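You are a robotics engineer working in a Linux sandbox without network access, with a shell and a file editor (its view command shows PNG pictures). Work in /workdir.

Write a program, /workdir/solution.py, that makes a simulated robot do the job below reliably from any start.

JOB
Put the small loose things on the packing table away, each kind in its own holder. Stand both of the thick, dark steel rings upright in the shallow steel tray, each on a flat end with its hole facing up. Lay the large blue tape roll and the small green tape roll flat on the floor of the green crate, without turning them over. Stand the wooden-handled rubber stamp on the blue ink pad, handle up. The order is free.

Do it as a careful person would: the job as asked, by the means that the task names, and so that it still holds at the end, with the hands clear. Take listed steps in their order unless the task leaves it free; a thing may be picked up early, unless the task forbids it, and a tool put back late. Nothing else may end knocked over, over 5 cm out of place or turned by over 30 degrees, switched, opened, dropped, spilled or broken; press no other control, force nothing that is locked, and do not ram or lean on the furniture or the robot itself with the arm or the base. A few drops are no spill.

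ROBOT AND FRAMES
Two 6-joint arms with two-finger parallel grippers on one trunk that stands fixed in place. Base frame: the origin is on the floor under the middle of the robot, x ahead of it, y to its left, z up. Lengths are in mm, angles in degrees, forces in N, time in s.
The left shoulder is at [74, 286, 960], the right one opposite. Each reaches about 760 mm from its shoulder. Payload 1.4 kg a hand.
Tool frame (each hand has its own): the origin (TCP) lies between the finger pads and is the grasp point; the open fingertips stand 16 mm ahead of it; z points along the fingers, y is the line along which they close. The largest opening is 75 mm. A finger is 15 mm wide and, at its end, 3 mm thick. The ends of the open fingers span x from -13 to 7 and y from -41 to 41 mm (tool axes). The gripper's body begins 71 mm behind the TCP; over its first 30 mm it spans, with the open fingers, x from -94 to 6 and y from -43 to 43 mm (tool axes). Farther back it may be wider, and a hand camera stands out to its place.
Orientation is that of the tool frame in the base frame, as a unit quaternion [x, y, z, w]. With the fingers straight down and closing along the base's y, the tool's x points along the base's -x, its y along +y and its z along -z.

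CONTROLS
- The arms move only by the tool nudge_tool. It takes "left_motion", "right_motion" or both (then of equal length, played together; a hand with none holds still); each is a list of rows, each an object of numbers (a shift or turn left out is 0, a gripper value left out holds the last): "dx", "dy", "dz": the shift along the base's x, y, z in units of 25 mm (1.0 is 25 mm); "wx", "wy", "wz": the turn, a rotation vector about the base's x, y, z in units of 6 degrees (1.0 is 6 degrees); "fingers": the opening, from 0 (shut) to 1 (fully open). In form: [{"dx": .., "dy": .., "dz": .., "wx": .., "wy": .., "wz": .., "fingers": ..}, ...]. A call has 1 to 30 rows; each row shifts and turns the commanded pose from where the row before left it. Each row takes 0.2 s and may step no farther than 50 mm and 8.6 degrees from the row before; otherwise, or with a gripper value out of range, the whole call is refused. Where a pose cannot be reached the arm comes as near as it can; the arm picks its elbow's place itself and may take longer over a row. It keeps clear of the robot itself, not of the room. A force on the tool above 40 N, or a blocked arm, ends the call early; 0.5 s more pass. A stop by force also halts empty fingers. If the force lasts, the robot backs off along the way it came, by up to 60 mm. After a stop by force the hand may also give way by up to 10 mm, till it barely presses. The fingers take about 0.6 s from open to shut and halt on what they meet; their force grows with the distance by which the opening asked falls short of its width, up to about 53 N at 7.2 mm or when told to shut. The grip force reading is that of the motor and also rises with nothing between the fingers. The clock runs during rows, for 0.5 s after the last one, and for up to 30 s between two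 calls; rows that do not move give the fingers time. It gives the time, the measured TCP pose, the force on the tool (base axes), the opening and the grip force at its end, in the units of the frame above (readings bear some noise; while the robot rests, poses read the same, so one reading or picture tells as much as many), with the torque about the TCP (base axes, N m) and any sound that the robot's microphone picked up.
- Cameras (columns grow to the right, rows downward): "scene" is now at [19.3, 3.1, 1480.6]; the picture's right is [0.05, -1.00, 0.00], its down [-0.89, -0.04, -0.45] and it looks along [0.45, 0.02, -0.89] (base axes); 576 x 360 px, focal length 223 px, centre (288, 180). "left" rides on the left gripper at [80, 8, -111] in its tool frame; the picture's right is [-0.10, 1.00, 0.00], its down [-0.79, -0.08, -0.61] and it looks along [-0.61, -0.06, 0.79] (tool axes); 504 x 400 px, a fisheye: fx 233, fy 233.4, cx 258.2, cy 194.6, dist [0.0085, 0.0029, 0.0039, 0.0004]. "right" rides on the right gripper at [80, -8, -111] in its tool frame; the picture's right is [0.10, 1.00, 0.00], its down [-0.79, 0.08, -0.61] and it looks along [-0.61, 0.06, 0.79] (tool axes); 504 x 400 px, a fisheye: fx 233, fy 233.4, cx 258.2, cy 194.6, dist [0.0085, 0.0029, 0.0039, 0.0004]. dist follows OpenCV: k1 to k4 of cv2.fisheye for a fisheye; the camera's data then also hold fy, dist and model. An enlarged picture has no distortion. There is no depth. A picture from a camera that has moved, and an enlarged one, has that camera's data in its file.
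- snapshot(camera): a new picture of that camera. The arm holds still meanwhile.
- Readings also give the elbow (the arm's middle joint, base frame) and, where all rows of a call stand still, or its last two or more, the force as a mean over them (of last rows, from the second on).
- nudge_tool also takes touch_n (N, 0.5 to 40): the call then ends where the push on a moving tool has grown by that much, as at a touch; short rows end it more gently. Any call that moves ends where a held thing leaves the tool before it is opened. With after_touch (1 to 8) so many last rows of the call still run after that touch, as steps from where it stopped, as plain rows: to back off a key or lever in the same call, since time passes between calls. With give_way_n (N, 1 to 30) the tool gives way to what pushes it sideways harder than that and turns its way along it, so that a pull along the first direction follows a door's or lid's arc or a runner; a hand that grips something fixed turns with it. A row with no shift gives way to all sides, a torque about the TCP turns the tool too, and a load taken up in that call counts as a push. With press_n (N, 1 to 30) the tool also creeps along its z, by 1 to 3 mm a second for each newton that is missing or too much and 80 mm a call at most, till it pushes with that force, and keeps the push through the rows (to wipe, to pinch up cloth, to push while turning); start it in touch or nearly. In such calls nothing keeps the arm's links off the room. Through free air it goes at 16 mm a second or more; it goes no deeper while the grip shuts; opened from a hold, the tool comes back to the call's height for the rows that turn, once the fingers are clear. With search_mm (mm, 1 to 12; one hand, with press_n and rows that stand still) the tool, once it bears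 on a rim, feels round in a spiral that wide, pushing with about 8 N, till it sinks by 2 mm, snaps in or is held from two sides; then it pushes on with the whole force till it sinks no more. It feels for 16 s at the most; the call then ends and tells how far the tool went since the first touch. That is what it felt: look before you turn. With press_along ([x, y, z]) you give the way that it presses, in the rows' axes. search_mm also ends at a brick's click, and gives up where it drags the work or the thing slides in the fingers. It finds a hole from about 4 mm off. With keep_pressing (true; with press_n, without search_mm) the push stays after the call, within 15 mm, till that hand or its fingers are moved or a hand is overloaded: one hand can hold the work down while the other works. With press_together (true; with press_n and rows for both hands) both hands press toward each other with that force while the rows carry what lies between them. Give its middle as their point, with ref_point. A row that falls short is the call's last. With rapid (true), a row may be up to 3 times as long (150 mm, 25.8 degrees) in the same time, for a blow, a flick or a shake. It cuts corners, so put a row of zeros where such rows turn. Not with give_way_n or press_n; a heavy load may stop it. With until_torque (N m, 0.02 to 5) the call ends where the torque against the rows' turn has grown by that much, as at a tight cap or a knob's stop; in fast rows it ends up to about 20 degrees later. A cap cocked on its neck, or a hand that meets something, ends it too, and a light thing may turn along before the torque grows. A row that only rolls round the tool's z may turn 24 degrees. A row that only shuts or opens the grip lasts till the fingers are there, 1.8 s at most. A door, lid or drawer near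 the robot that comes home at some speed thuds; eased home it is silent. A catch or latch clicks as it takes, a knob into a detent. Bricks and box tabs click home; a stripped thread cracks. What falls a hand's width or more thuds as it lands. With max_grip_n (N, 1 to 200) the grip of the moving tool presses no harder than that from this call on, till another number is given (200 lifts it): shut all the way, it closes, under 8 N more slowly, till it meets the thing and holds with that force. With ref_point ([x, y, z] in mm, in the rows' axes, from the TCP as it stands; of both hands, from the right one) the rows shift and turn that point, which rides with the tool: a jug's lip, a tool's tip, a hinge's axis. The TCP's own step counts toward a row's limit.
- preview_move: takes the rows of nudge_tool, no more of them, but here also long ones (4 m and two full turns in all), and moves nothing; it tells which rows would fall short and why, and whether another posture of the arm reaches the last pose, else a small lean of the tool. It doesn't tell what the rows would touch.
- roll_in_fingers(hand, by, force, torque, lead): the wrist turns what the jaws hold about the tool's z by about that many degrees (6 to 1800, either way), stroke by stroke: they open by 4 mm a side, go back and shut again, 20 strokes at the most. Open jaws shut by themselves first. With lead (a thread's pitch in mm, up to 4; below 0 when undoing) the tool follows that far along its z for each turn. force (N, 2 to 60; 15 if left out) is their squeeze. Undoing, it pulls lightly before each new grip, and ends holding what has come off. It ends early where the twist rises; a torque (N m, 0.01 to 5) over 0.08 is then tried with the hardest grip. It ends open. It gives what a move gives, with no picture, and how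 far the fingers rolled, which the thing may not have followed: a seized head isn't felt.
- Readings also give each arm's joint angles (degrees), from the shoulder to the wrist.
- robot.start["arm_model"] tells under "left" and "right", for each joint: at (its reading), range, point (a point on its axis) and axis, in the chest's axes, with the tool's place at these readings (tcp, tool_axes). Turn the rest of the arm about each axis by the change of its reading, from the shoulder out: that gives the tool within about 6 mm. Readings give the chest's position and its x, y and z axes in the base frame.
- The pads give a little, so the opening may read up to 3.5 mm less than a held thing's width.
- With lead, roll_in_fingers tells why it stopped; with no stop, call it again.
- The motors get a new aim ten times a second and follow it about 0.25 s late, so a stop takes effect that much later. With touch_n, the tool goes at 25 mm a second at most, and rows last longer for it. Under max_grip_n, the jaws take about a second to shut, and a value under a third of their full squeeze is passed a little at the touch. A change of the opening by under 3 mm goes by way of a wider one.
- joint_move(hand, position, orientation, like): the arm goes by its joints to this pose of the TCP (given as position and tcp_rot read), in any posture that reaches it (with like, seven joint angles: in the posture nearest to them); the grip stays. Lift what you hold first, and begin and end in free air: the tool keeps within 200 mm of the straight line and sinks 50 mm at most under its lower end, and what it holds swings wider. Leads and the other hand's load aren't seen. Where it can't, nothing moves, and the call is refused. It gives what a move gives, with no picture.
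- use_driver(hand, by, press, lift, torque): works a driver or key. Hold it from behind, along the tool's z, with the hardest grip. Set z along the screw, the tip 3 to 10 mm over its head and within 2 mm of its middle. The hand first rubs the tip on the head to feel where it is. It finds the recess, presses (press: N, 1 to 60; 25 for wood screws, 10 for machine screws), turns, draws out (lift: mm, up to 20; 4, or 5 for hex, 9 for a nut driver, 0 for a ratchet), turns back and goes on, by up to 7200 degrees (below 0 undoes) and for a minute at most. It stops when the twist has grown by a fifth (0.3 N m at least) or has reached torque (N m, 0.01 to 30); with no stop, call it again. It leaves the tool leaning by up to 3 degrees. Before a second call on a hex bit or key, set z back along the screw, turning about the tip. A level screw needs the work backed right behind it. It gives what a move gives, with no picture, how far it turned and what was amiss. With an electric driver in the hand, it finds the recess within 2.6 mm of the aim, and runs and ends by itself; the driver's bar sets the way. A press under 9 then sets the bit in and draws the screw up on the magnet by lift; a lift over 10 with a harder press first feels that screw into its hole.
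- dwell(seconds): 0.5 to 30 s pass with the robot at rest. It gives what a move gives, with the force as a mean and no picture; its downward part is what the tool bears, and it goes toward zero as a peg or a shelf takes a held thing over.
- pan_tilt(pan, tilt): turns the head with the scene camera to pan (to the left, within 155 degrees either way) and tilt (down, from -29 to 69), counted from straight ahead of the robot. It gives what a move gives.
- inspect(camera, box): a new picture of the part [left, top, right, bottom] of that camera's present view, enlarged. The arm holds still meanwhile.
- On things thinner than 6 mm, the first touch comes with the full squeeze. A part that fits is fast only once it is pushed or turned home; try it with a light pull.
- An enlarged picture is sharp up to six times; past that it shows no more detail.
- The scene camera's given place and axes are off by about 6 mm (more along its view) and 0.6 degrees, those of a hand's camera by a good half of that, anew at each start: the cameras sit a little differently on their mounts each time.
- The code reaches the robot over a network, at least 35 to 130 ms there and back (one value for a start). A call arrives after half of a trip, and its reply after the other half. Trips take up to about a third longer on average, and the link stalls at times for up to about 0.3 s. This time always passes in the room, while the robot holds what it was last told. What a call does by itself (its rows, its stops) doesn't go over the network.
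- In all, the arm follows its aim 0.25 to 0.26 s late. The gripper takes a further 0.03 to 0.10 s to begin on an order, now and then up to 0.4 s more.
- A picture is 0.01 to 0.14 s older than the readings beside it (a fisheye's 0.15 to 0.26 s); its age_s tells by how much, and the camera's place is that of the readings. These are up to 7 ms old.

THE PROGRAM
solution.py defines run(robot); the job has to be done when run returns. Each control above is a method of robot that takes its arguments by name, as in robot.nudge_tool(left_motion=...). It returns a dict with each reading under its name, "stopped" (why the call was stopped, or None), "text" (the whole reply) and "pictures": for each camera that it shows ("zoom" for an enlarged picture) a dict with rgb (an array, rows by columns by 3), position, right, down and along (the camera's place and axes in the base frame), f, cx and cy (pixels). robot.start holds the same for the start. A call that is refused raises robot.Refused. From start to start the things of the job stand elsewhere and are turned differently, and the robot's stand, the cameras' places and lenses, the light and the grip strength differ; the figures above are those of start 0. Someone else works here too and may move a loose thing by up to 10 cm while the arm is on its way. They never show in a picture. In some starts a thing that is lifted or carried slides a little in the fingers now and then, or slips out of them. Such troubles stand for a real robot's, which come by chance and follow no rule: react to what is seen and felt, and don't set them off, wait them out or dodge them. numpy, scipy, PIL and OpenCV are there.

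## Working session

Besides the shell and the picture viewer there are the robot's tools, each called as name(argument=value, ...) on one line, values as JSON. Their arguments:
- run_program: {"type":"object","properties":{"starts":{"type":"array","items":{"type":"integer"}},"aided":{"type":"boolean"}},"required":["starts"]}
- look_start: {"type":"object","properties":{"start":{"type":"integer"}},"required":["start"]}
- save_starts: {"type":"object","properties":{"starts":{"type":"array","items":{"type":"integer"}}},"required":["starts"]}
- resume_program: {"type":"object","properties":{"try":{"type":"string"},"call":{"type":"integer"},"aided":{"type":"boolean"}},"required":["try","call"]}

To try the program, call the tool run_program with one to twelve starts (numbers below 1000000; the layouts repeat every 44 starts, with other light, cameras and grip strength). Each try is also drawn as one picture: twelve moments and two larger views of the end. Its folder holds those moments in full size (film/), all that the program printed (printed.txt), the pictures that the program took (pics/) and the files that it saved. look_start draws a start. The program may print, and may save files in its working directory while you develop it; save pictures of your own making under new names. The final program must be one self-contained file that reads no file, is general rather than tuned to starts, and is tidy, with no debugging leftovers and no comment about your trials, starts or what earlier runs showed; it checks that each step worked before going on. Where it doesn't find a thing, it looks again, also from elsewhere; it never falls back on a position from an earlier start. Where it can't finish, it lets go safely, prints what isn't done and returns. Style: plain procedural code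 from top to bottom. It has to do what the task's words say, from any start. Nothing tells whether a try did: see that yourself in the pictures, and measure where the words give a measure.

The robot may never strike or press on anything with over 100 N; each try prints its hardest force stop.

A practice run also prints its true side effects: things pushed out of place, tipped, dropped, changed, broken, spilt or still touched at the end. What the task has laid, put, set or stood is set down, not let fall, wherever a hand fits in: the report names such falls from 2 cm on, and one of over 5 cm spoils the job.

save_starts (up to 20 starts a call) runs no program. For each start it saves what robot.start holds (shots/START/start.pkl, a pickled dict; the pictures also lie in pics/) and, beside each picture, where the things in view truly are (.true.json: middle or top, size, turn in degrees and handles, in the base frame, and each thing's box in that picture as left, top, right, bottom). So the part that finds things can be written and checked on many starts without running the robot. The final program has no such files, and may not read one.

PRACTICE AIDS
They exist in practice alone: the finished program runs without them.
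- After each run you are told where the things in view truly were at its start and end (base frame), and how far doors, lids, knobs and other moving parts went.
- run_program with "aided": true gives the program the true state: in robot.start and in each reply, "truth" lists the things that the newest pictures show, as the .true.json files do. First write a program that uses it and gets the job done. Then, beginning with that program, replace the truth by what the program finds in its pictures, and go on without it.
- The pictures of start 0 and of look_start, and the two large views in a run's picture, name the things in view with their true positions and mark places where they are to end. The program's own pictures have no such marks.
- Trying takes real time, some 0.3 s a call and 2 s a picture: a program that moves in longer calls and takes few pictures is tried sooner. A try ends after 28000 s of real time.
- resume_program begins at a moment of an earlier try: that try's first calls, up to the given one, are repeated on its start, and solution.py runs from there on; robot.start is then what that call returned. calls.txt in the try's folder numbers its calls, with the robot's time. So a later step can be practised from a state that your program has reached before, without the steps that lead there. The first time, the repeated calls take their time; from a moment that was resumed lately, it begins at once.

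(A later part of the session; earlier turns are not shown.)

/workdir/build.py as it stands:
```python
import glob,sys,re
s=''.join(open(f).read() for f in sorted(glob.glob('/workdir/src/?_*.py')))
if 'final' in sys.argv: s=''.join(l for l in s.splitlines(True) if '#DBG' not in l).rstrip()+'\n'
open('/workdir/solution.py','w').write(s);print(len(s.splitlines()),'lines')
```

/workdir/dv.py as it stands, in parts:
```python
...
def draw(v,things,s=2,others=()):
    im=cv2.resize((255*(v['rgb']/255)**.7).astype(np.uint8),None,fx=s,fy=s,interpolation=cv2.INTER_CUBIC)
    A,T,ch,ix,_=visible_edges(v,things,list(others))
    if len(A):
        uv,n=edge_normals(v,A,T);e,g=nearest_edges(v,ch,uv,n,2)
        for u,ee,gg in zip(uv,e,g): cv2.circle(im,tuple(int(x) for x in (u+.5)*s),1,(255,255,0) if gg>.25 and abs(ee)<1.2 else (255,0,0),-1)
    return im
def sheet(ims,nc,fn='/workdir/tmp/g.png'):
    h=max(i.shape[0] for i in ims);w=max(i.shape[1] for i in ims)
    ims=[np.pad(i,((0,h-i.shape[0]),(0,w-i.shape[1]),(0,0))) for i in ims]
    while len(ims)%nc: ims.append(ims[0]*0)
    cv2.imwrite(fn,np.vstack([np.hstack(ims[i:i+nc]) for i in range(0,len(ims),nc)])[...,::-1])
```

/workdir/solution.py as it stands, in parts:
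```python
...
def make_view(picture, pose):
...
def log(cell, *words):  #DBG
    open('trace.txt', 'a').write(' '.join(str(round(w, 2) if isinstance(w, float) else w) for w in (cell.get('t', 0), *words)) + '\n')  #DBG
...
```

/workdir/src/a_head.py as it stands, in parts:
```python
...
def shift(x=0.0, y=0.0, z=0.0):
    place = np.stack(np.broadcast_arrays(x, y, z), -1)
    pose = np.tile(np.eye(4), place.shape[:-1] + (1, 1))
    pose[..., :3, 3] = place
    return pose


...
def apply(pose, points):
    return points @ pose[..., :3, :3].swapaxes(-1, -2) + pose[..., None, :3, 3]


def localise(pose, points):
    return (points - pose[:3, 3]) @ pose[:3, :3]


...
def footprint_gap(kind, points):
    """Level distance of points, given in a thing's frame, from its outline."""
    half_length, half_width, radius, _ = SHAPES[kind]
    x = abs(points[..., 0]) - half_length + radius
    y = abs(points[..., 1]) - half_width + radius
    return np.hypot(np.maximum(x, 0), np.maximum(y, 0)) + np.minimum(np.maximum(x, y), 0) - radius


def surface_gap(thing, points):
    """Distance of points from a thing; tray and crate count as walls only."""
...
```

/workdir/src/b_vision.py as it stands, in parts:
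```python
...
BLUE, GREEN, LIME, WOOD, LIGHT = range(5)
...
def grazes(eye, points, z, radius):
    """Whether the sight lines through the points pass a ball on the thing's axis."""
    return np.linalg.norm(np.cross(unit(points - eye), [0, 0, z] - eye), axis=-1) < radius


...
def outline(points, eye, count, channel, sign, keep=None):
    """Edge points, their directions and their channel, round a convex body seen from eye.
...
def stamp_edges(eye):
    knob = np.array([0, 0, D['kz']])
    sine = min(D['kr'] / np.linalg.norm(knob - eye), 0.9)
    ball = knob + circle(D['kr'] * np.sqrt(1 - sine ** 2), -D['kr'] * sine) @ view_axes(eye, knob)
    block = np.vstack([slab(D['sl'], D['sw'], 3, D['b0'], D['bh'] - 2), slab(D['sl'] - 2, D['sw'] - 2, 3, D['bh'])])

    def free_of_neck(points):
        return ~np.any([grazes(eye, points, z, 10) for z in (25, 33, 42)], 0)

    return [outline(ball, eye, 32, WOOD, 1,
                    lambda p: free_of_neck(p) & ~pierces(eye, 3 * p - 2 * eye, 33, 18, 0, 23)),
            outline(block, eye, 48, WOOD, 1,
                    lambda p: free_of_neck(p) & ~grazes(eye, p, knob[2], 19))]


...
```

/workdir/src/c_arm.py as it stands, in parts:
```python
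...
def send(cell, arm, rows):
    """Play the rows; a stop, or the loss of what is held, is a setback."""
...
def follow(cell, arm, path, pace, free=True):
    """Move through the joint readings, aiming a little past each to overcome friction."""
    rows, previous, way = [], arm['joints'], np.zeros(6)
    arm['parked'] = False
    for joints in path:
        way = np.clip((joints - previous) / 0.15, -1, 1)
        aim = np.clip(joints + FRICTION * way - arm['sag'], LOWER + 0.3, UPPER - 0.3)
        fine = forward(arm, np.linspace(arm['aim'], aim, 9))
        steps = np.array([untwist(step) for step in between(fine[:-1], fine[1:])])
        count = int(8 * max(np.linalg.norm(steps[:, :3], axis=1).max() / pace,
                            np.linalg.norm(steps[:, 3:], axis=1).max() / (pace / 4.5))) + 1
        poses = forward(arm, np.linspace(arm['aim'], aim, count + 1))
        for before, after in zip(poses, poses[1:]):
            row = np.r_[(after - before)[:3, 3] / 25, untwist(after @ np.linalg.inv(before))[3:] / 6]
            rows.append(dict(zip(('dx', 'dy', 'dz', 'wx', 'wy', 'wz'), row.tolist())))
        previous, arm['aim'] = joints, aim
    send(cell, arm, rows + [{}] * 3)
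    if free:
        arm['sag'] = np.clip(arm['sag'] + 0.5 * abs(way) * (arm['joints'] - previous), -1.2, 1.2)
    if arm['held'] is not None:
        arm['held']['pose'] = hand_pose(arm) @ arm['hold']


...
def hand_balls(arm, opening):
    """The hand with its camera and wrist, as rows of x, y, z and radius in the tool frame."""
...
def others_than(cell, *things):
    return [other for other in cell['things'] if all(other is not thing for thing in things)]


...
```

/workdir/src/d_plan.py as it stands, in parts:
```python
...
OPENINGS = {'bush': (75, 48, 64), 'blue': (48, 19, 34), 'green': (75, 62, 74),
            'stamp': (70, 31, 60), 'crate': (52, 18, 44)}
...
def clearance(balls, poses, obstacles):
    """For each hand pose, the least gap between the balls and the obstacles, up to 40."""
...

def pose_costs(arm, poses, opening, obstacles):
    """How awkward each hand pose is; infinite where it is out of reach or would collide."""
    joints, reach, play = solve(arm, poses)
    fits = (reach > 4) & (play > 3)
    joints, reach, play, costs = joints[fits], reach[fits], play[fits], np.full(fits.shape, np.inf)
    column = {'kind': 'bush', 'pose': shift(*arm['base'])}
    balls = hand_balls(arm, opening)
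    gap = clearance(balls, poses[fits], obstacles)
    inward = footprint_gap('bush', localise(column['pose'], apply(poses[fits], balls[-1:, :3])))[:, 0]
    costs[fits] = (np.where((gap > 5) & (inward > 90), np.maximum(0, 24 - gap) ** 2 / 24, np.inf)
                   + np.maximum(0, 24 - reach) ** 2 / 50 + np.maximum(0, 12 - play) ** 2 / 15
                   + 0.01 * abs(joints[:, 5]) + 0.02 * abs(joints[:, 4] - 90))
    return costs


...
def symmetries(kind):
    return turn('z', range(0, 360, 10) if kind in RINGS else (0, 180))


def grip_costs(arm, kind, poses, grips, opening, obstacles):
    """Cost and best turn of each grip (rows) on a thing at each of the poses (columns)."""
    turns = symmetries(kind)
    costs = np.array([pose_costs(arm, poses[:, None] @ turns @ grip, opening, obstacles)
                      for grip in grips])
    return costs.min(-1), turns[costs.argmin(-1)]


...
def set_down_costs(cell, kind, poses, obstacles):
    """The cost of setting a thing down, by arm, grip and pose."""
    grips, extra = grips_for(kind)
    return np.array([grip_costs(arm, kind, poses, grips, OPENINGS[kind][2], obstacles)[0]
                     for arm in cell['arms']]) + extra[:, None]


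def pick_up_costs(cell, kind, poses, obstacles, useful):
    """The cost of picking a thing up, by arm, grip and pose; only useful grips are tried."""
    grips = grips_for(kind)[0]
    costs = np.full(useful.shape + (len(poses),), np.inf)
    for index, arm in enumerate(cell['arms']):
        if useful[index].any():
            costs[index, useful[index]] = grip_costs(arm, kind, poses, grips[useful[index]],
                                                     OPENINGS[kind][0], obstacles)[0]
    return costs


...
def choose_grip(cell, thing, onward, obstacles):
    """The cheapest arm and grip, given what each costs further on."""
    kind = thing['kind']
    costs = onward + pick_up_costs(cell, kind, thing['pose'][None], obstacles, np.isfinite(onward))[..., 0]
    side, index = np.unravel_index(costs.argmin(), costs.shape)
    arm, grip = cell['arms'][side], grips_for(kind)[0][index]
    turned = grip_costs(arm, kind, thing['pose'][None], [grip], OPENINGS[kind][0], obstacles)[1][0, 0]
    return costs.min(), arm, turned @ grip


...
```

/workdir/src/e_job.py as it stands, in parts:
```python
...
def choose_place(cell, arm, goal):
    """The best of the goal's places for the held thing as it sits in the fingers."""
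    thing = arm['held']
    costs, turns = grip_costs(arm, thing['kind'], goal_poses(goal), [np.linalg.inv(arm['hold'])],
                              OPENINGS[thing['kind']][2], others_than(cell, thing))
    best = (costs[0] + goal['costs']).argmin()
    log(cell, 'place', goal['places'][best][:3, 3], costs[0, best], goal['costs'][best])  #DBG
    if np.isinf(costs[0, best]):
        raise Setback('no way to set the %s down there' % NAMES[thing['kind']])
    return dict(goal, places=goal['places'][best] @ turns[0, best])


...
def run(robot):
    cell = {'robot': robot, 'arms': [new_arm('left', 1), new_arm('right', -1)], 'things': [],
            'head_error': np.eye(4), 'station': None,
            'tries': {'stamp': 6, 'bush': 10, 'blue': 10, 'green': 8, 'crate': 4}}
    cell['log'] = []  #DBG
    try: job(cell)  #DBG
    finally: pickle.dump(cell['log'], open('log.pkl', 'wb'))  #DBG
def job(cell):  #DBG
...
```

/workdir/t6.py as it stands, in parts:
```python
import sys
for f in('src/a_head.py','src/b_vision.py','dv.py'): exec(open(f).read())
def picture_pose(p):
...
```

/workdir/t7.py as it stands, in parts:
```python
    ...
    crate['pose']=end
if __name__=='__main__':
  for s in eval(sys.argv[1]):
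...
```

View /workdir/runs/012_start0/film.png

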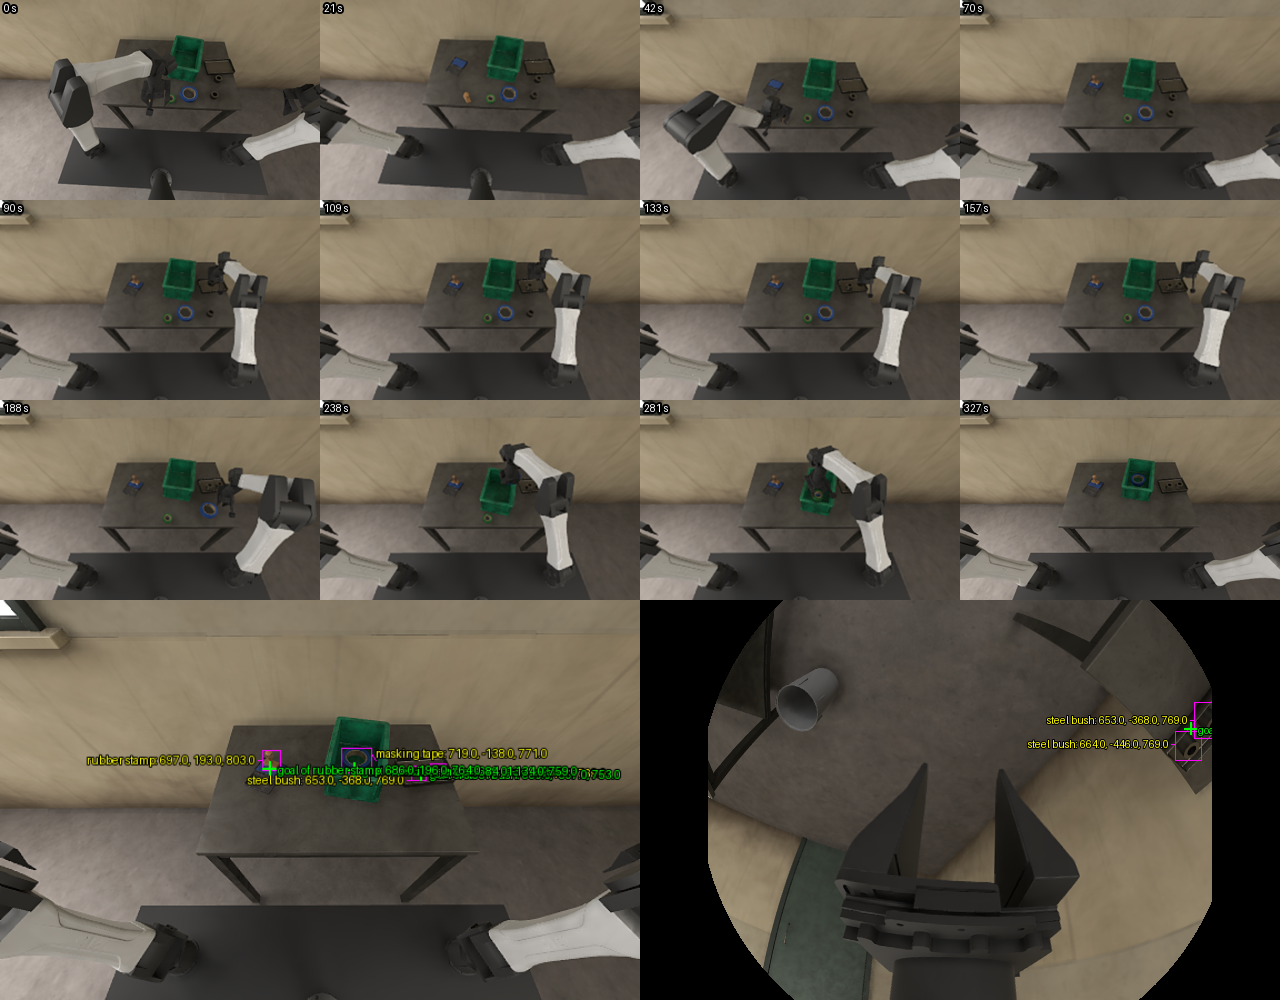

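```bash
cd /workdir && cut -c1-170 runs/012_start0/trace.txt | sed 's/  */ /g' | head -120
```

```text
5.7 seat right [ 1.8 -1.1 4.8 0. 0.1 0. ] 1.0
16.1 seat left [ 1.4 0.2 -4.3 -0. -0. -0.1] 1.0
22.1 survey 0 cr[ 688.3 -146.2]1.0/1.0 pa[653.8 204.8]1.0/1.0 tr[ 672.5 -404.2]1.0/0.9 bl[ 430.4 -168.9]1.0/1.0 gr[392. -48.8]1.0/1.0 st[387.6 101.4]1.0/1.0 bu[ 557.7 -3
22.1 CARRY stamp pad 1.61
22.1 GRASP stamp left [387. 101.8 808. ] (array([ 30.9, 16.6, 141.2, -22.7, 89. , -1. ]), np.float64(287.3068195784309), np.float64(13.829109319304877))
35.2 look 1 left [382.8 91.4 899.3] corr [-4.1 -6.6 -3.6 1.4 -1.5 1.6] cr0.8/1.0 pa1.0/1.0 tr0.3/0.9 bl1.0/1.0 gr1.0/1.0 st0.8/0.9 bu1.0/0.8 bu1.0/1.0
38.3 look 2 left [384.9 102.1 850.4] corr [ 0.2 -0.9 -0.7 0.1 0.1 0.1] cr0.7/0.8 pa1.0/0.9 tr0.2/0.8 bl0.9/1.0 gr1.0/1.0 st1.0/0.8 bu1.0/0.6 bu0.9/0.8
41.6 down [ 1.7 0.4 -0.4 -0.5 0.2 -0.3] [-0.1 -0.3 1.5]
41.6 look 3 left [384.1 104.9 807.7] corr [-0.1 1.1 -0.9 -0.1 0.1 -0.1] cr0.2/0.8 pa1.0/0.9 tr0.1/0.9 bl0.9/0.9 gr1.0/1.0 st1.0/0.7 bu0.9/0.5 bu0.9/0.6
41.6 error [-0.4 2.2 -0.2]
43.3 width 29.4
45.7 place [ 0. -36. 14.] 0.41 0.0
50.1 look 4 left [682.2 198.9 878.5] corr [ 4.9 4.6 1.3 -0.1 0.5 0.2] cr0.4/1.0 pa0.8/1.0
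50.1 hold 29.4 0.74 0.76 [-0.4 2.3 1.2 -5.3 1.7 -2.8] lean 4.9
53.9 look 5 left [686.8 193.2 845.8] corr [ 0.6 2.6 1. -0.2 0. 0. ] cr0.3/0.8 pa0.6/1.0
53.9 hold 29.4 0.76 0.73 [-0.4 0.4 0.3 -0.4 0.4 -0.1] lean 6.1
59.5 pressed [ 3.8 -0.4 2.2] [-1.9 0.1 3.3] (array([ 12.2, 66.5, 47.7, 23.1, 103.8, 14.5]), np.float64(23.042494197951896), np.float64(33.68517798827113))
63.6 look 6 left [691.6 188.3 883.7] corr [ 1.1 -0.8 -1.1 0.2 0.1 -0. ] cr0.4/1.0 pa0.5/1.0 st1.0/0.7
63.6 set stamp [ 2.2 -10.1 0. ] 1.0 0.74
63.6 CARRY bush tray 4.49
63.6 GRASP bush right [ 552. -377.9 769.9] (array([-8.9, 45.8, 92.9, 11.4, 90.5, 0.9]), np.float64(118.13691481354687), np.float64(62.13080188159823))
75.0 look 7 right [ 557.7 -380.4 873.5] corr [-6.8 -8.3 -7.9 1.3 -2.8 -0.6] cr0.6/1.0 tr0.9/0.6 bu1.0/0.9
78.3 look 8 right [ 550.9 -378.2 804.1] corr [ 0.1 0.6 0.4 -0. -0.1 -0.1] cr0.3/0.6 tr0.5/0.6 bu1.0/0.9
82.5 down [-1.1 0.2 -0.2 0.1 -0.1 -0.1] [-0.5 0.8 1.6]
82.5 look 9 right [ 552.2 -379.2 769.7] corr [ 1.2 -0.7 0.3 0.1 0.1 -0.1] cr0.2/1.0 tr0.3/0.6 bu1.0/0.9
82.5 error [-0.1 -0.6 -0.2]
84.2 width 47.2
86.8 place [31. 13.5 3. ] 2.58 3.61
89.6 look 10 right [ 645.7 -376. 829.8] corr [-1.8 -0.7 -1.8 0.1 -0.2 0. ] cr0.4/1.0 tr0.8/0.7
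89.6 hold 47.2 0.8 1.0 [ 0.7 -0.4 -1.2 -0.1 1.1 0.1] lean 1.5
94.8 look 11 right [ 641.8 -375.7 788.3] corr [ 4.9 0.1 1.5 -0. 0.5 0.1] cr0.4/0.8 tr0.7/0.8
94.8 hold 47.2 0.8 1.0 [-0.5 0.1 0.2 -0.1 -0. -0. ] lean 2.6
100.5 unsettled [-7.1 0.4 -3.6 -0. -0.8 -0. ]
103.3 pressed [-1.1 -0.5 1.6] [-4. 0.8 0.1] (array([-7.1, 75.3, 35.3, 41.9, 87.2, -2. ]), np.float64(8.971869507784163), np.float64(21.30567566277867))
108.5 look 12 right [ 655.9 -377.7 846.2] corr [ 0.2 1. 1. -0.1 0.1 -0. ] cr0.4/1.0 tr1.0/0.7 bu1.0/0.9
108.5 set bush [2. 0.2 0. ] 1.0 0.88
108.5 CARRY bush tray 7.43
108.5 GRASP bush right [ 421.1 -332.5 768.8] (array([ -3.5, 24.3, 140.4, -22.2, 92.6, 5.7]), np.float64(284.64040298192316), np.float64(14.586801656549255))
113.9 look 13 right [ 431. -336.1 871.5] corr [-4.5 -1.1 -3.7 -0.2 -0.8 -0.2] cr0.8/1.0 tr0.9/0.5 bl0.6/1.0 st0.9/0.3 bu0.8/1.0 bu1.0/0.9
117.2 look 14 right [ 424.1 -332.9 809.1] corr [ 0.7 -0.2 -0.2 0. 0.2 -0. ] cr0.4/0.9 pa0.1/0.4 tr0.7/0.6 bl0.7/1.0 st0.9/0.2 bu0.8/0.6 bu1.0/1.0
124.2 down [ 0.8 -0.8 -1.1 0. -0.2 0.1] [ 1.1 -1.1 1.6]
124.2 look 15 right [ 420.5 -332.3 770.1] corr [-1. 0.6 -0.3 -0. -0.2 0. ] cr0.2/0.6 tr0.3/0.5 bl0.7/0.8 st0.8/0.2 bu0.8/0.6 bu1.0/1.0
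124.2 error [-1.4 0.2 1.2]
125.9 width 46.9
128.3 place [-46.5 13.5 3. ] 6.17 0.0
132.8 look 16 right [ 646.7 -450.7 814.6] corr [ 4.5 1. 4. 0.1 0.5 -0.1] cr0.5/0.8 tr0.8/0.6 bu1.0/0.9
132.8 hold 46.9 0.8 0.93 [-1.5 -0.1 0. 0. 0.4 -0.1] lean 3.1
138.9 unsettled [-9.3 -1.5 -3.3 0.2 -1.5 -0.1]
141.2 look 17 right [ 650. -453. 796.9] corr [ 1. -1. -0.2 0.1 0.1 -0. ] cr0.4/0.8 tr0.7/0.6 bu0.9/1.0
141.2 hold 46.9 0.8 1.0 [ 0.3 -0. -0. -0. -0. -0.1] lean 1.5
146.7 pressed [1.5 0.1 1.3] [-5.2 1.1 1. ] (array([-15.5, 69.4, 51.1, 22.7, 80.6, -7.9]), np.float64(27.68554681410575), np.float64(37.06621757444964))
151.9 look 18 right [ 666.6 -455.9 852.1] corr [-0.2 -0.5 0.6 -0. -0.1 0.2] cr0.6/0.8 tr0.8/0.7 bu1.0/0.9 bu1.0/0.9
151.9 set bush [ 4.5 -2.1 0. ] 1.0 0.89
151.9 station in place inf
151.9 station [-118.4 19.3] 8.99
151.9 CARRY blue None 10.06
151.9 GRASP blue right [ 429.2 -217.5 770.5] (array([ 12.6, 36.6, 106.8, 24.6, 90.9, 11. ]), np.float64(162.18582562784377), np.float64(48.200812620568556))
162.0 look 19 right [ 439.5 -214.1 865. ] corr [-3. 1.9 -1.2 -0.3 -0.8 -0.1] cr0.2/1.0 pa0.7/0.8 tr0.6/0.7 bl1.0/1.0 gr1.0/0.9 st1.0/0.6 bu0.9/1.0 bu0.9/1.0
165.1 look 20 right [ 431.4 -215.9 805. ] corr [ 0.7 -0.3 0.4 -0.1 0.1 0.1] cr0.1/0.9 pa0.7/0.6 tr0.4/0.7 bl0.9/1.0 gr1.0/0.8 st1.0/0.4 bu0.9/1.0
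170.8 down [-1.7 0.5 -0.7 -0.2 -0.4 0. ] [0.2 0.5 1.8]
170.8 look 21 right [ 429.4 -215.5 771.7] corr [ 0.1 0.1 -0.2 -0. 0. 0. ] pa0.6/0.8 tr0.3/0.7 bl0.8/1.0 gr0.8/0.8 st1.0/0.3 bu0.8/0.9
170.8 error [1.5 0.7 1.2]
172.6 width 16.1
174.9 place [ 450. -330. 750.] 0.04 9.89
177.7 look 22 right [ 438.2 -377.8 830.7] corr [-0.6 -0.4 -0.3 -0. -0.1 0. ] cr0.5/1.0
177.7 hold 16.1 0.64 1.0 [ 1.2 -1.2 1. 1.1 0.7 -1.5] lean 1.0
180.0 look 23 right [ 442. -376.6 795.8] corr [-0.1 -0.1 1.3 0. 0. 0.1] cr0.4/0.9
180.0 hold 16.1 0.64 0.98 [ 0. -0. -0. -0. 0. -0.9] lean 1.2
184.1 pressed [ 2. -1.2 1.2] [-1.6 0.4 4. ] (array([-10.6, 37.3, 105.7, 25.1, 88.1, 0.6]), np.float64(157.7556731811107), np.float64(49.310973343100855))
188.4 look 24 right [ 444.5 -375. 841. ] corr [ 0.5 -0.6 0.2 -0.2 -0. 0.1] cr0.6/1.0 tr0.1/0.5 bl1.0/1.0 bu0.5/1.0 bu0.1/0.6
188.4 set blue [2.6 0.1 0. ] 0.98 1.0
188.4 SLIDE [ 690.1 -146.9] -11.9 [ 573.1 -127.3] 2.82 [-141. -17.7 121.5]
188.4 GRASP crate right [ 548.5 -135.2 871.5] (array([ 14.2, 55.5, 49.2, 64.7, 62. , -59.5]), np.float64(24.666902839060356), np.float64(23.309935733265547))
194.5 look 25 right [ 547.1 -133.6 960.2] corr [ 1.1 -0.3 0.4 0.2 0.2 -0.3] cr0.7/0.9 pa0.5/1.0 gr1.0/0.9 st0.4/0.9
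197.3 look 26 right [ 549.8 -133.6 915.6] corr [-0.3 0.7 0. -0. 0. -0.1] cr0.7/1.0 gr1.0/0.8
202.0 down [-3. -1.8 -3.7 0.6 -0.4 -0.1] [2.9 0.5 1.2]
202.0 look 27 right [ 549.5 -133.4 876.3] corr [-1.2 0.2 0.5 -0. -0. -0.1] cr0.6/0.9 gr1.0/0.7
202.0 error [2.4 2.2 4.9]
204.9 width 17.8
209.0 slid 17.8 [ 0.3 -1.6 0.6 0.3 -0.2 0.4] [ 5.4 0. -0.8]
213.6 look 28 right [ 434.6 -114.3 953.9] corr [-0.1 -0.8 -0.2 0.1 0.1 -0. ] cr0.7/1.0 pa0.3/1.0 gr1.0/0.9 st0.9/0.8
213.6 crate [ 2.3 -2.4 0. 0. 0. -0.6]
213.6 station in place 4.46
213.6 station [0. 0.] 4.46
213.6 CARRY blue crate 9.26
213.6 GRASP blue right [ 470.1 -286.8 771.1] (array([-1.5, 65.6, 54.8, 72.8, 84.5, 22.2]), np.float64(32.6761213622043), np.float64(15.216697525980436))
220.4 look 29 right [ 470.7 -285.6 856.6] corr [-0.8 1.1 1. -0.3 -0.1 -0.1] cr0.4/1.0 bl0.9/1.0 gr0.2/0.8
223.1 look 30 right [ 473.3 -285.6 805.1] corr [-0.1 0.9 -0.6 -0. -0.1 -0.1] bl0.8/1.0
227.6 down [-2. 0.4 -1.6 -0.4 -0.4 0.2] [-0.6 0.5 1.6]
227.6 look 31 right [ 472. -285.4 772.6] corr [-0.1 0.1 -0.2 0. -0.1 0. ] bl0.8/1.0
227.6 error [ 2.4 -0.3 1.4]
229.3 width 20.6
231.7 place [33.5 0. 9. ] 3.38 5.21
240.8 look 32 right [ 564.8 -171.6 928.5] corr [-0.4 2.8 1.8 -0.4 -0.3 0. ] cr0.6/0.8 pa0.8/0.8 tr0.2/0.7 st1.0/1.0
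240.8 hold 20.3 0.69 0.97 [ 6.5 1.7 -1.1 2.2 2.1 -1.4] lean 5.0
249.2 look 33 right [ 571.5 -166.8 813.8] corr [ 0. -0. 0. -0. -0. -0.] cr0.3/1.0
249.2 hold 20.3 0.68 0.93 [-0. -0.6 -0.6 -0.7 0.2 -1.3] lean 2.6
253.4 pressed [2.8 1.9 0.6] [3.1 1. 2.5] (array([ 21.1, 71.3, 40.4, 69.5, 98.3, -103.9]), np.float64(13.907843987238493), np.float64(14.100395571214094))
257.5 look 34 right [ 577.1 -171.4 842.5] corr [ 0.7 0.7 0.7 -0. -0.1 -0. ] cr0.4/0.9 pa0.4/0.9 bl0.8/0.9 st0.6/0.7
257.5 set blue [-1.1 -4. 0. ] 0.83 0.92
257.5 CARRY green crate 13.64
257.5 GRASP green right [394.2 -51.1 770. ] (array([ 41.5, 44.5, 92.8, 46.5, 88.7, -107.3]), np.float64(117.86642525849112), np.float64(10.71360950071822))
263.9 look 35 right [396.8 -46.7 860.8] corr [ 0.2 -1.4 -1.3 0.2 0.1 -0.1] cr0.3/1.0 gr0.6/1.0
267.0 look 36 right [394.3 -48. 800. ] corr [-0. 0. 0. 0. 0. 0.] 
270.8 down [-0.5 -0.8 -1.4 0.1 0.1 0.2] [-0.6 -0.3 2. ]
270.8 look 37 right [393.5 -49.3 771.4] corr [ 0. -0. 0. 0. 0. 0.] 
270.8 error [-0.1 1. 1.4]
272.2 width 60.2
274.8 place [-92. 0. 9.] 1.68 3.02
283.8 look 38 right [ 483.8 -111.7 931.8] corr [-0.2 -1.2 0.2 0.3 -0.1 -0.2] cr0.4/1.0 pa0.7/0.9 tr0.5/0.9 st1.0/0.9 bu0.9/0.8 bu1.0/0.8
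283.8 hold 60.2 0.79 0.96 [ 0.2 -0.2 -0.9 -0. 0.1 -0.4] lean 8.9
288.1 look 39 right [ 488.9 -111.7 815.1] corr [-0.4 -0.4 0.7 -0. -0. 0.1] cr0.3/1.0 bl0.2/0.9 st0.4/0.6
288.1 hold 60.2 0.12 0.75 [ 0.1 0.4 0.2 0. -0.2 -0. ] lean 0.8
292.4 pressed [ 2. -0.1 -0.7] [-0.7 -0.4 3.2] (array([20.6, 69.6, 41.7, 72.7, 88.2, 35.8]), np.float64(15.034738122761667), np.float64(15.307992216363715))
296.5 look 40 right [ 487.1 -112.2 839.8] corr [ 0.7 -0.4 0.5 0.1 0.1 0. ] cr0.3/0.9 pa0.6/0.8 tr0.2/0.8 bl0.5/0.9 gr0.2/0.9 st1.0/0.7 bu0.4/0.8
296.5 set green [-2.3 1.4 0. ] 0.18 0.92
296.5 SLIDE [ 576.9 -132.5] -13.38 [ 688.3 -146.2] 2.49 [-141. -17.7 121.5]
296.5 GRASP crate right [ 435.7 -117.1 871.5] (array([ 20.6, 28.5, 95. , 42.2, 63.8, -50.4]), np.float64(123.97842285842842), np.float64(45.81669418447797))
302.8 look 41 right [ 436.7 -118.4 959. ] corr [-0.2 -1.5 -1.4 0.2 -0.1 0.1] cr0.7/1.0 pa0.3/0.9 bl0.9/1.0 gr1.0/0.8 st0.8/1.0
305.5 look 42 right [ 434.1 -118.9 915.7] corr [-1.2 0.8 0. -0. -0.1 -0.1] cr0.7/1.0 bl0.7/1.0 gr0.8/0.9
```

```bash
cd /workdir && cat > show.py <<'EOF'
import sys
exec(open('/workdir/solution.py').read());exec(open('/workdir/dv.py').read())
def view_of(l):
    v=make_view(l['picture'],l.get('pose',np.eye(4)));v['rgb']=l['picture']['rgb']
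    if 'blind' in l: v['blind']=l['blind']
    return v
if __name__=='__main__':
    ims=[]
    s=float(sys.argv[1])
    for a in sys.argv[2:]:
        run,ix=a.split(':');L=pickle.load(open(glob.glob(f'/workdir/runs/{run}/log.pkl')[0],'rb'))
        for i in eval('['+ix+']'):
            l=L[i];v=view_of(l);im=draw(v,l.get('after',l['things']),s)
            cv2.putText(im,f'{run}:{i}',(3,14),0,.5,(255,255,255));ims.append(im[:int(360*s)])
    sheet(ims,3 if s<1.3 else 2)
EOF
python3 show.py 1 012_start0:3,5,6,11,33,36,37,39,40
```

```text
(no output)
```

View /workdir/tmp/g.png

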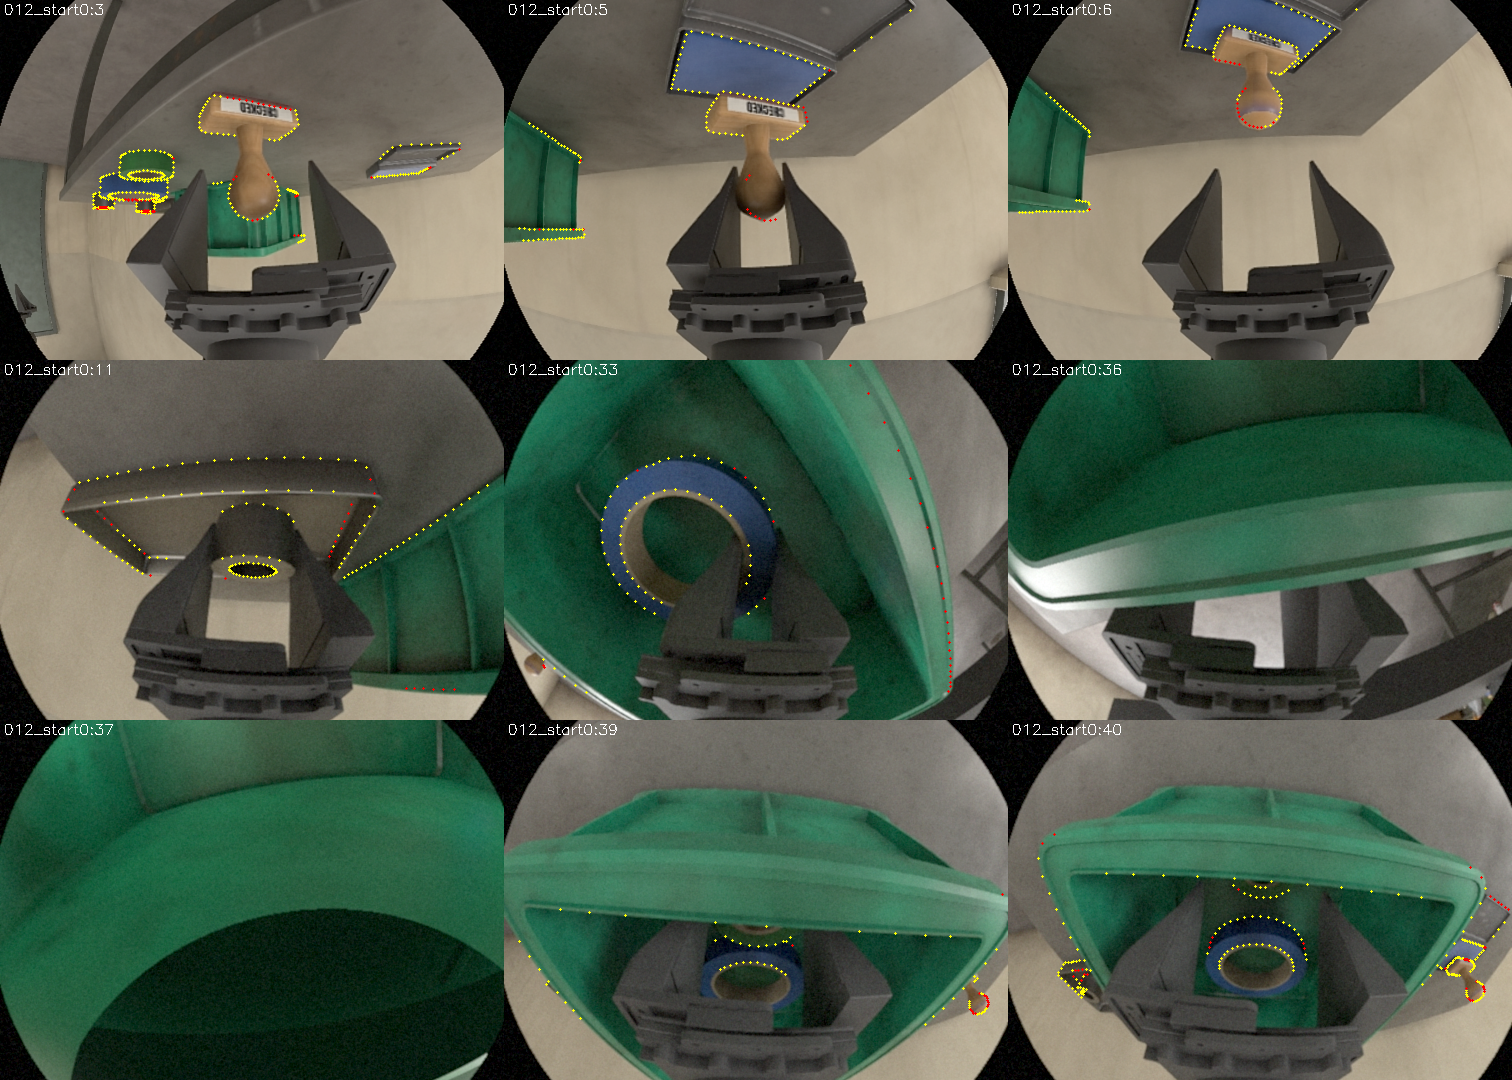

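```bash
cd /workdir && python3 - <<'EOF'
import re
def sub(f,a,b,n=1):
    s=open(f).read();assert a in s,(f,a);open(f,'w').write(s.replace(a,b) if n==0 else s.replace(a,b,n))
sub('src/c_arm.py',"    send(cell, arm, rows + [{}] * 3)\n","    start = arm['joints']  #DBG\n    send(cell, arm, rows + [{}] * 3)\n    cell['moves'].append(dict(t=cell['t'], arm=arm['name'], start=start, goal=previous, way=way, aim=arm['aim'], sag=arm['sag'], got=arm['joints'], free=free, held=arm['held'] and arm['held']['kind'], force=arm['force']))  #DBG\n")
sub('src/e_job.py',"    cell['log'] = []  #DBG\n","    cell['log'], cell['moves'] = [], []  #DBG\n")
sub('src/e_job.py',"    finally: pickle.dump(cell['log'], open('log.pkl', 'wb'))  #DBG","    finally: pickle.dump(cell['log'], open('log.pkl', 'wb')); pickle.dump(cell['moves'], open('moves.pkl', 'wb'))  #DBG")
sub('src/b_vision.py',"""            outline(block, eye, 48, WOOD, 1,
                    lambda p: free_of_neck(p) & ~grazes(eye, p, knob[2], 19))]""","""            outline(block, eye, 48, WOOD, 1, lambda p: free_of_handle(p) & (p[:, 2] > 7)),
            outline(block, eye, 48, LIGHT, 1, lambda p: free_of_handle(p) & (p[:, 2] <= 7))]""")
sub('src/b_vision.py',"""    return [outline(ball,""","""    def free_of_handle(points):
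        return free_of_neck(points) & ~grazes(eye, points, knob[2], 19)

    return [outline(ball,""")
sub('src/d_plan.py',"""    column = {'kind': 'bush', 'pose': shift(*arm['base'])}
    balls = hand_balls(arm, opening)
    gap = clearance(balls, poses[fits], obstacles)
    inward = footprint_gap('bush', localise(column['pose'], apply(poses[fits], balls[-1:, :3])))[:, 0]
    costs[fits] = (np.where((gap > 5) & (inward > 90), np.maximum(0, 24 - gap) ** 2 / 24, np.inf)
""","""    gap = clearance(hand_balls(arm, opening), poses[fits], obstacles)
    sight = apply(poses[fits], np.linspace(arm['mount'][:3, 3], [0, 0, 0], 12))
    from_base = np.linalg.norm(sight[:, 0, :2] - arm['base'][:2], axis=1)
    blocked = sum(surface_gap(thing, sight[:, :-2]).min(1) < 2
                  for thing in obstacles if thing['kind'] == 'crate')
    costs[fits] = (np.where((gap > 5) & (from_base > 110), np.maximum(0, 24 - gap) ** 2 / 24, np.inf)
                   + blind_cost * blocked
""")
sub('src/d_plan.py',"def pose_costs(arm, poses, opening, obstacles):","def pose_costs(arm, poses, opening, obstacles, blind_cost=0):")
sub('src/d_plan.py',"def grip_costs(arm, kind, poses, grips, opening, obstacles):","def grip_costs(arm, kind, poses, grips, taking, obstacles):")
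sub('src/d_plan.py',"""    turns = symmetries(kind)
    costs = np.array([pose_costs(arm, poses[:, None] @ turns @ grip, opening, obstacles)
""","""    turns = symmetries(kind)
    opening, blind_cost = (OPENINGS[kind][0], 20) if taking else (OPENINGS[kind][2], 1)
    costs = np.array([pose_costs(arm, poses[:, None] @ turns @ grip, opening, obstacles, blind_cost)
""")
sub('src/d_plan.py',"grips, OPENINGS[kind][2], obstacles)[0]","grips, False, obstacles)[0]")
sub('src/d_plan.py',"OPENINGS[kind][0], obstacles)[0]","True, obstacles)[0]")
sub('src/d_plan.py',"[grip], OPENINGS[kind][0], obstacles)","[grip], True, obstacles)")
sub('src/e_job.py',"OPENINGS[thing['kind']][2], others_than(cell, thing))","False, others_than(cell, thing))")
open('ed.py','w').write('''def sub(f,a,b,n=1):
    f='/workdir/src/'+f;s=open(f).read();assert a in s,(f,a);open(f,'w').write(s.replace(a,b) if n==0 else s.replace(a,b,n))
''')
EOF
python3 build.py; OMP_NUM_THREADS=1 python3 t7.py "[0,6]"
```

```text
1383 lines
0 st:l-45 p0 g40 r33 | bu:r-30 p0 g22 r26 | bu:r-45 p1 g15 r20 | [inf] | bl>T:r-15 p0 g40 r166 | gr>T:r-15 p0 g40 r68 | SL120:r-30 c2 | [4] | bl:r10 p0 g18 r36 | gr:r5 p1 g21 r19 | SL120:r-30 c2 7s
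6 st:l-25 p1 g40 r37 | bu:r-20 p0 g22 r23 | bu:r-35 p1 g21 r26 | [inf] | bl>T:r-15 p0 g40 r252 | SL120:r-30 c2 | [4] | bl:r10 p0 g18 r26 | gr>T:l-25 p0 g29 r24 | gr:r0 p0 g20 r31 | SL120:r-30 c2 9s
```

run_program(starts=[1,3,4,5,6,7,8,9])

```text
start 1: the program ran to its end; ended at 330 s after 177 calls; force stops 0; side effects: none; picture: runs/013_start1/film.png
truly, at the start (base frame, mm): steel bush middle [404.0, -412.0, 765.0], turned 154.0 degrees; steel tray top [608.0, -397.0, 753.0], turned 4.0 degrees; steel bush middle [382.0, -316.0, 765.0], turned 172.0 degrees; masking tape middle [393.0, -176.0, 762.0], turned 8.0 degrees; insulating tape middle [393.0, -28.0, 759.0], turned -6.0 degrees; rubber stamp middle [466.0, 45.0, 789.0], turned 72.0 degrees; ink pad top [675.0, 210.0, 764.0], turned 73.0 degrees; steel tray middle [608.0, -397.0, 762.0], turned 4.0 degrees; bright green crate middle [670.0, -95.0, 815.0], turned 173.0 degrees
truly, at the end (base frame, mm): steel bush middle [563.0, -400.0, 769.0], turned 177.0 degrees; steel tray top [608.0, -397.0, 753.0], turned 4.0 degrees; steel bush middle [642.0, -396.0, 769.0], turned 175.0 degrees; masking tape middle [701.0, -92.0, 771.0], turned 28.0 degrees; bright green crate top [666.0, -91.0, 759.0], turned 174.0 degrees; rubber stamp middle [679.0, 209.0, 803.0], turned 73.0 degrees; ink pad top [675.0, 210.0, 764.0], turned 73.0 degrees
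Setback: the blue tape roll has been moved
Still out: [] 8

start 3: the program ran to its end; ended at 342 s after 176 calls; force stops 0; side effects: none; picture: runs/013_start3/film.png
truly, at the start (base frame, mm): steel bush middle [392.0, -386.0, 765.0], turned -140.0 degrees; steel bush middle [474.0, -391.0, 765.0], turned 105.0 degrees; masking tape middle [400.0, -181.0, 762.0], turned 81.0 degrees; insulating tape middle [427.0, 54.0, 759.0], turned -93.0 degrees; rubber stamp middle [394.0, 147.0, 789.0], turned 132.0 degrees; ink pad top [543.0, 163.0, 764.0], turned -132.0 degrees; ink pad middle [570.0, 139.0, 758.0], turned -132.0 degrees; bright green crate middle [615.0, -148.0, 815.0], turned -98.0 degrees; steel tray middle [633.0, -416.0, 762.0], turned -164.0 degrees
truly, at the end (base frame, mm): steel bush middle [590.0, -430.0, 769.0], turned -104.0 degrees; steel tray top [633.0, -416.0, 753.0], turned -164.0 degrees; steel bush middle [664.0, -408.0, 769.0], turned 130.0 degrees; masking tape middle [625.0, -99.0, 771.0], turned -2.0 degrees; insulating tape middle [603.0, -218.0, 768.0], turned -152.0 degrees; rubber stamp middle [548.0, 162.0, 803.0], turned -132.0 degrees; ink pad top [543.0, 163.0, 764.0], turned -132.0 degrees
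Setback: the blue tape roll has been moved
Still out: [] 8

start 4: the program ran to its end; ended at 354 s after 188 calls; force stops 0; side effects: none; picture: runs/013_start4/film.png
truly, at the start (base frame, mm): steel bush middle [508.0, -336.0, 765.0], turned 104.0 degrees; steel tray top [695.0, -373.0, 753.0], turned -102.0 degrees; steel bush middle [557.0, -178.0, 765.0], turned -170.0 degrees; masking tape middle [450.0, -18.0, 762.0], turned -71.0 degrees; bright green crate top [753.0, -117.0, 759.0], turned 2.0 degrees; insulating tape middle [423.0, 151.0, 759.0], turned -88.0 degrees; rubber stamp middle [566.0, 168.0, 789.0], turned 33.0 degrees
truly, at the end (base frame, mm): steel bush middle [690.0, -341.0, 769.0], turned 93.0 degrees; steel tray top [695.0, -373.0, 753.0], turned -102.0 degrees; steel bush middle [677.0, -420.0, 769.0], turned 160.0 degrees; masking tape middle [685.0, -97.0, 771.0], turned -81.0 degrees; bright green crate top [749.0, -114.0, 759.0], turned 3.0 degrees; insulating tape middle [796.0, -110.0, 768.0], turned -135.0 degrees; rubber stamp middle [782.0, 187.0, 803.0], turned 42.0 degrees; ink pad top [779.0, 187.0, 764.0], turned 34.0 degrees
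Setback: the blue tape roll has been moved
Still out: [] 8

start 5: the program ran to its end; ended at 326 s after 177 calls; force stops 0; side effects: none; picture: runs/013_start5/film.png
truly, at the start (base frame, mm): steel bush middle [351.0, -396.0, 765.0], turned -43.0 degrees; steel tray top [563.0, -312.0, 753.0], turned -15.0 degrees; steel bush middle [356.0, -168.0, 765.0], turned 123.0 degrees; masking tape middle [390.0, -8.0, 762.0], turned -67.0 degrees; insulating tape middle [296.0, 144.0, 759.0], turned 138.0 degrees; rubber stamp middle [293.0, 370.0, 789.0], turned -13.0 degrees; ink pad top [564.0, 350.0, 764.0], turned 164.0 degrees; steel tray middle [563.0, -312.0, 762.0], turned -15.0 degrees; ink pad middle [554.0, 315.0, 758.0], turned 164.0 degrees; bright green crate middle [657.0, 21.0, 815.0], turned -123.0 degrees
truly, at the end (base frame, mm): steel bush middle [519.0, -300.0, 769.0], turned -37.0 degrees; steel tray top [563.0, -312.0, 753.0], turned -15.0 degrees; steel bush middle [594.0, -322.0, 769.0], turned 88.0 degrees; masking tape middle [679.0, 52.0, 771.0], turned 175.0 degrees; bright green crate top [656.0, 23.0, 759.0], turned -124.0 degrees; insulating tape middle [609.0, -51.0, 768.0], turned 42.0 degrees; rubber stamp middle [571.0, 350.0, 803.0], turned -17.0 degrees; ink pad top [564.0, 350.0, 764.0], turned 164.0 degrees
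Setback: the blue tape roll has been moved
Still out: [] 8

start 6: the program ran to its end; ended at 333 s after 177 calls; force stops 0; side effects: none; picture: runs/013_start6/film.png
truly, at the start (base frame, mm): steel bush middle [420.0, -372.0, 765.0], turned 121.0 degrees; steel bush middle [317.0, -194.0, 765.0], turned -83.0 degrees; masking tape middle [380.0, -31.0, 762.0], turned 164.0 degrees; bright green crate top [649.0, -12.0, 759.0], turned 161.0 degrees; insulating tape middle [364.0, 93.0, 759.0], turned -13.0 degrees; rubber stamp middle [427.0, 260.0, 789.0], turned 5.0 degrees; ink pad top [609.0, 242.0, 764.0], turned -80.0 degrees; bright green crate middle [649.0, -12.0, 815.0], turned 161.0 degrees
truly, at the end (base frame, mm): steel bush middle [616.0, -300.0, 769.0], turned 150.0 degrees; steel tray top [657.0, -285.0, 753.0], turned 19.0 degrees; steel bush middle [686.0, -277.0, 769.0], turned -25.0 degrees; masking tape middle [681.0, -23.0, 771.0], turned -164.0 degrees; bright green crate top [645.0, -13.0, 759.0], turned 161.0 degrees; rubber stamp middle [611.0, 241.0, 803.0], turned -81.0 degrees; ink pad top [609.0, 242.0, 764.0], turned -80.0 degrees
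Still out: [] 8

start 7: the program ran to its end; ended at 366 s after 200 calls; force stops 0; side effects: none; picture: runs/013_start7/film.png
truly, at the start (base frame, mm): steel bush middle [357.0, -347.0, 765.0], turned -135.0 degrees; steel tray top [529.0, -362.0, 753.0], turned -96.0 degrees; steel bush middle [329.0, -210.0, 765.0], turned -163.0 degrees; masking tape middle [358.0, -82.0, 762.0], turned 33.0 degrees; insulating tape middle [405.0, 76.0, 759.0], turned -171.0 degrees; rubber stamp middle [356.0, 153.0, 789.0], turned 147.0 degrees; ink pad top [466.0, 264.0, 764.0], turned 3.0 degrees; steel tray middle [529.0, -362.0, 762.0], turned -96.0 degrees; bright green crate middle [592.0, -62.0, 815.0], turned 104.0 degrees; ink pad middle [464.0, 300.0, 758.0], turned 3.0 degrees
truly, at the end (base frame, mm): steel bush middle [546.0, -336.0, 769.0], turned -131.0 degrees; steel tray top [529.0, -362.0, 753.0], turned -96.0 degrees; steel bush middle [525.0, -407.0, 769.0], turned 91.0 degrees; masking tape middle [591.0, -11.0, 771.0], turned -41.0 degrees; bright green crate top [584.0, -65.0, 759.0], turned 103.0 degrees; insulating tape middle [602.0, -136.0, 768.0], turned 161.0 degrees; rubber stamp middle [471.0, 264.0, 803.0], turned -178.0 degrees; ink pad top [466.0, 264.0, 764.0], turned 3.0 degrees
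Setback: the blue tape roll has been moved
Still out: [] 8

start 8: the program ran to its end; ended at 363 s after 188 calls; force stops 0; side effects: none; picture: runs/013_start8/film.png
truly, at the start (base frame, mm): steel bush middle [354.0, -375.0, 765.0], turned 99.0 degrees; steel tray top [658.0, -315.0, 753.0], turned -159.0 degrees; steel bush middle [429.0, -255.0, 765.0], turned -14.0 degrees; masking tape middle [372.0, -43.0, 762.0], turned -170.0 degrees; bright green crate top [716.0, 48.0, 759.0], turned -5.0 degrees; insulating tape middle [478.0, 119.0, 759.0], turned 132.0 degrees; rubber stamp middle [356.0, 129.0, 789.0], turned 46.0 degrees; ink pad top [612.0, 303.0, 764.0], turned -39.0 degrees; steel tray middle [658.0, -315.0, 762.0], turned -159.0 degrees; ink pad middle [634.0, 332.0, 758.0], turned -39.0 degrees; bright green crate middle [716.0, 48.0, 815.0], turned -5.0 degrees
truly, at the end (base frame, mm): steel bush middle [685.0, -305.0, 769.0], turned -172.0 degrees; steel tray top [658.0, -315.0, 753.0], turned -159.0 degrees; steel bush middle [618.0, -332.0, 769.0], turned -1.0 degrees; masking tape middle [652.0, 35.0, 771.0], turned -24.0 degrees; bright green crate top [718.0, 48.0, 759.0], turned -5.0 degrees; insulating tape middle [790.0, 41.0, 768.0], turned 146.0 degrees; rubber stamp middle [617.0, 305.0, 803.0], turned 141.0 degrees; ink pad top [612.0, 303.0, 764.0], turned -39.0 degrees
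Setback: the green tape roll has been moved
Still out: [] 8

start 9: the program ran to its end; ended at 399 s after 196 calls; force stops 0; side effects: none; picture: runs/013_start9/film.png
truly, at the start (base frame, mm): steel bush middle [419.0, -415.0, 765.0], turned -27.0 degrees; steel tray top [645.0, -363.0, 753.0], turned -93.0 degrees; steel bush middle [401.0, -278.0, 765.0], turned 42.0 degrees; masking tape middle [398.0, -121.0, 762.0], turned 153.0 degrees; insulating tape middle [420.0, 94.0, 759.0], turned -51.0 degrees; rubber stamp middle [387.0, 278.0, 789.0], turned 54.0 degrees; bright green crate middle [620.0, -93.0, 815.0], turned -90.0 degrees
truly, at the end (base frame, mm): steel bush middle [637.0, -332.0, 769.0], turned -10.0 degrees; steel tray top [645.0, -363.0, 753.0], turned -93.0 degrees; steel bush middle [657.0, -414.0, 769.0], turned -11.0 degrees; masking tape middle [615.0, -38.0, 771.0], turned 75.0 degrees; bright green crate top [614.0, -88.0, 759.0], turned -89.0 degrees; insulating tape middle [617.0, -139.0, 768.0], turned -31.0 degrees; rubber stamp middle [734.0, 217.0, 803.0], turned 111.0 degrees; ink pad top [732.0, 216.0, 764.0], turned 112.0 degrees
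Setback: the green tape roll has been moved
Still out: [] 8
```

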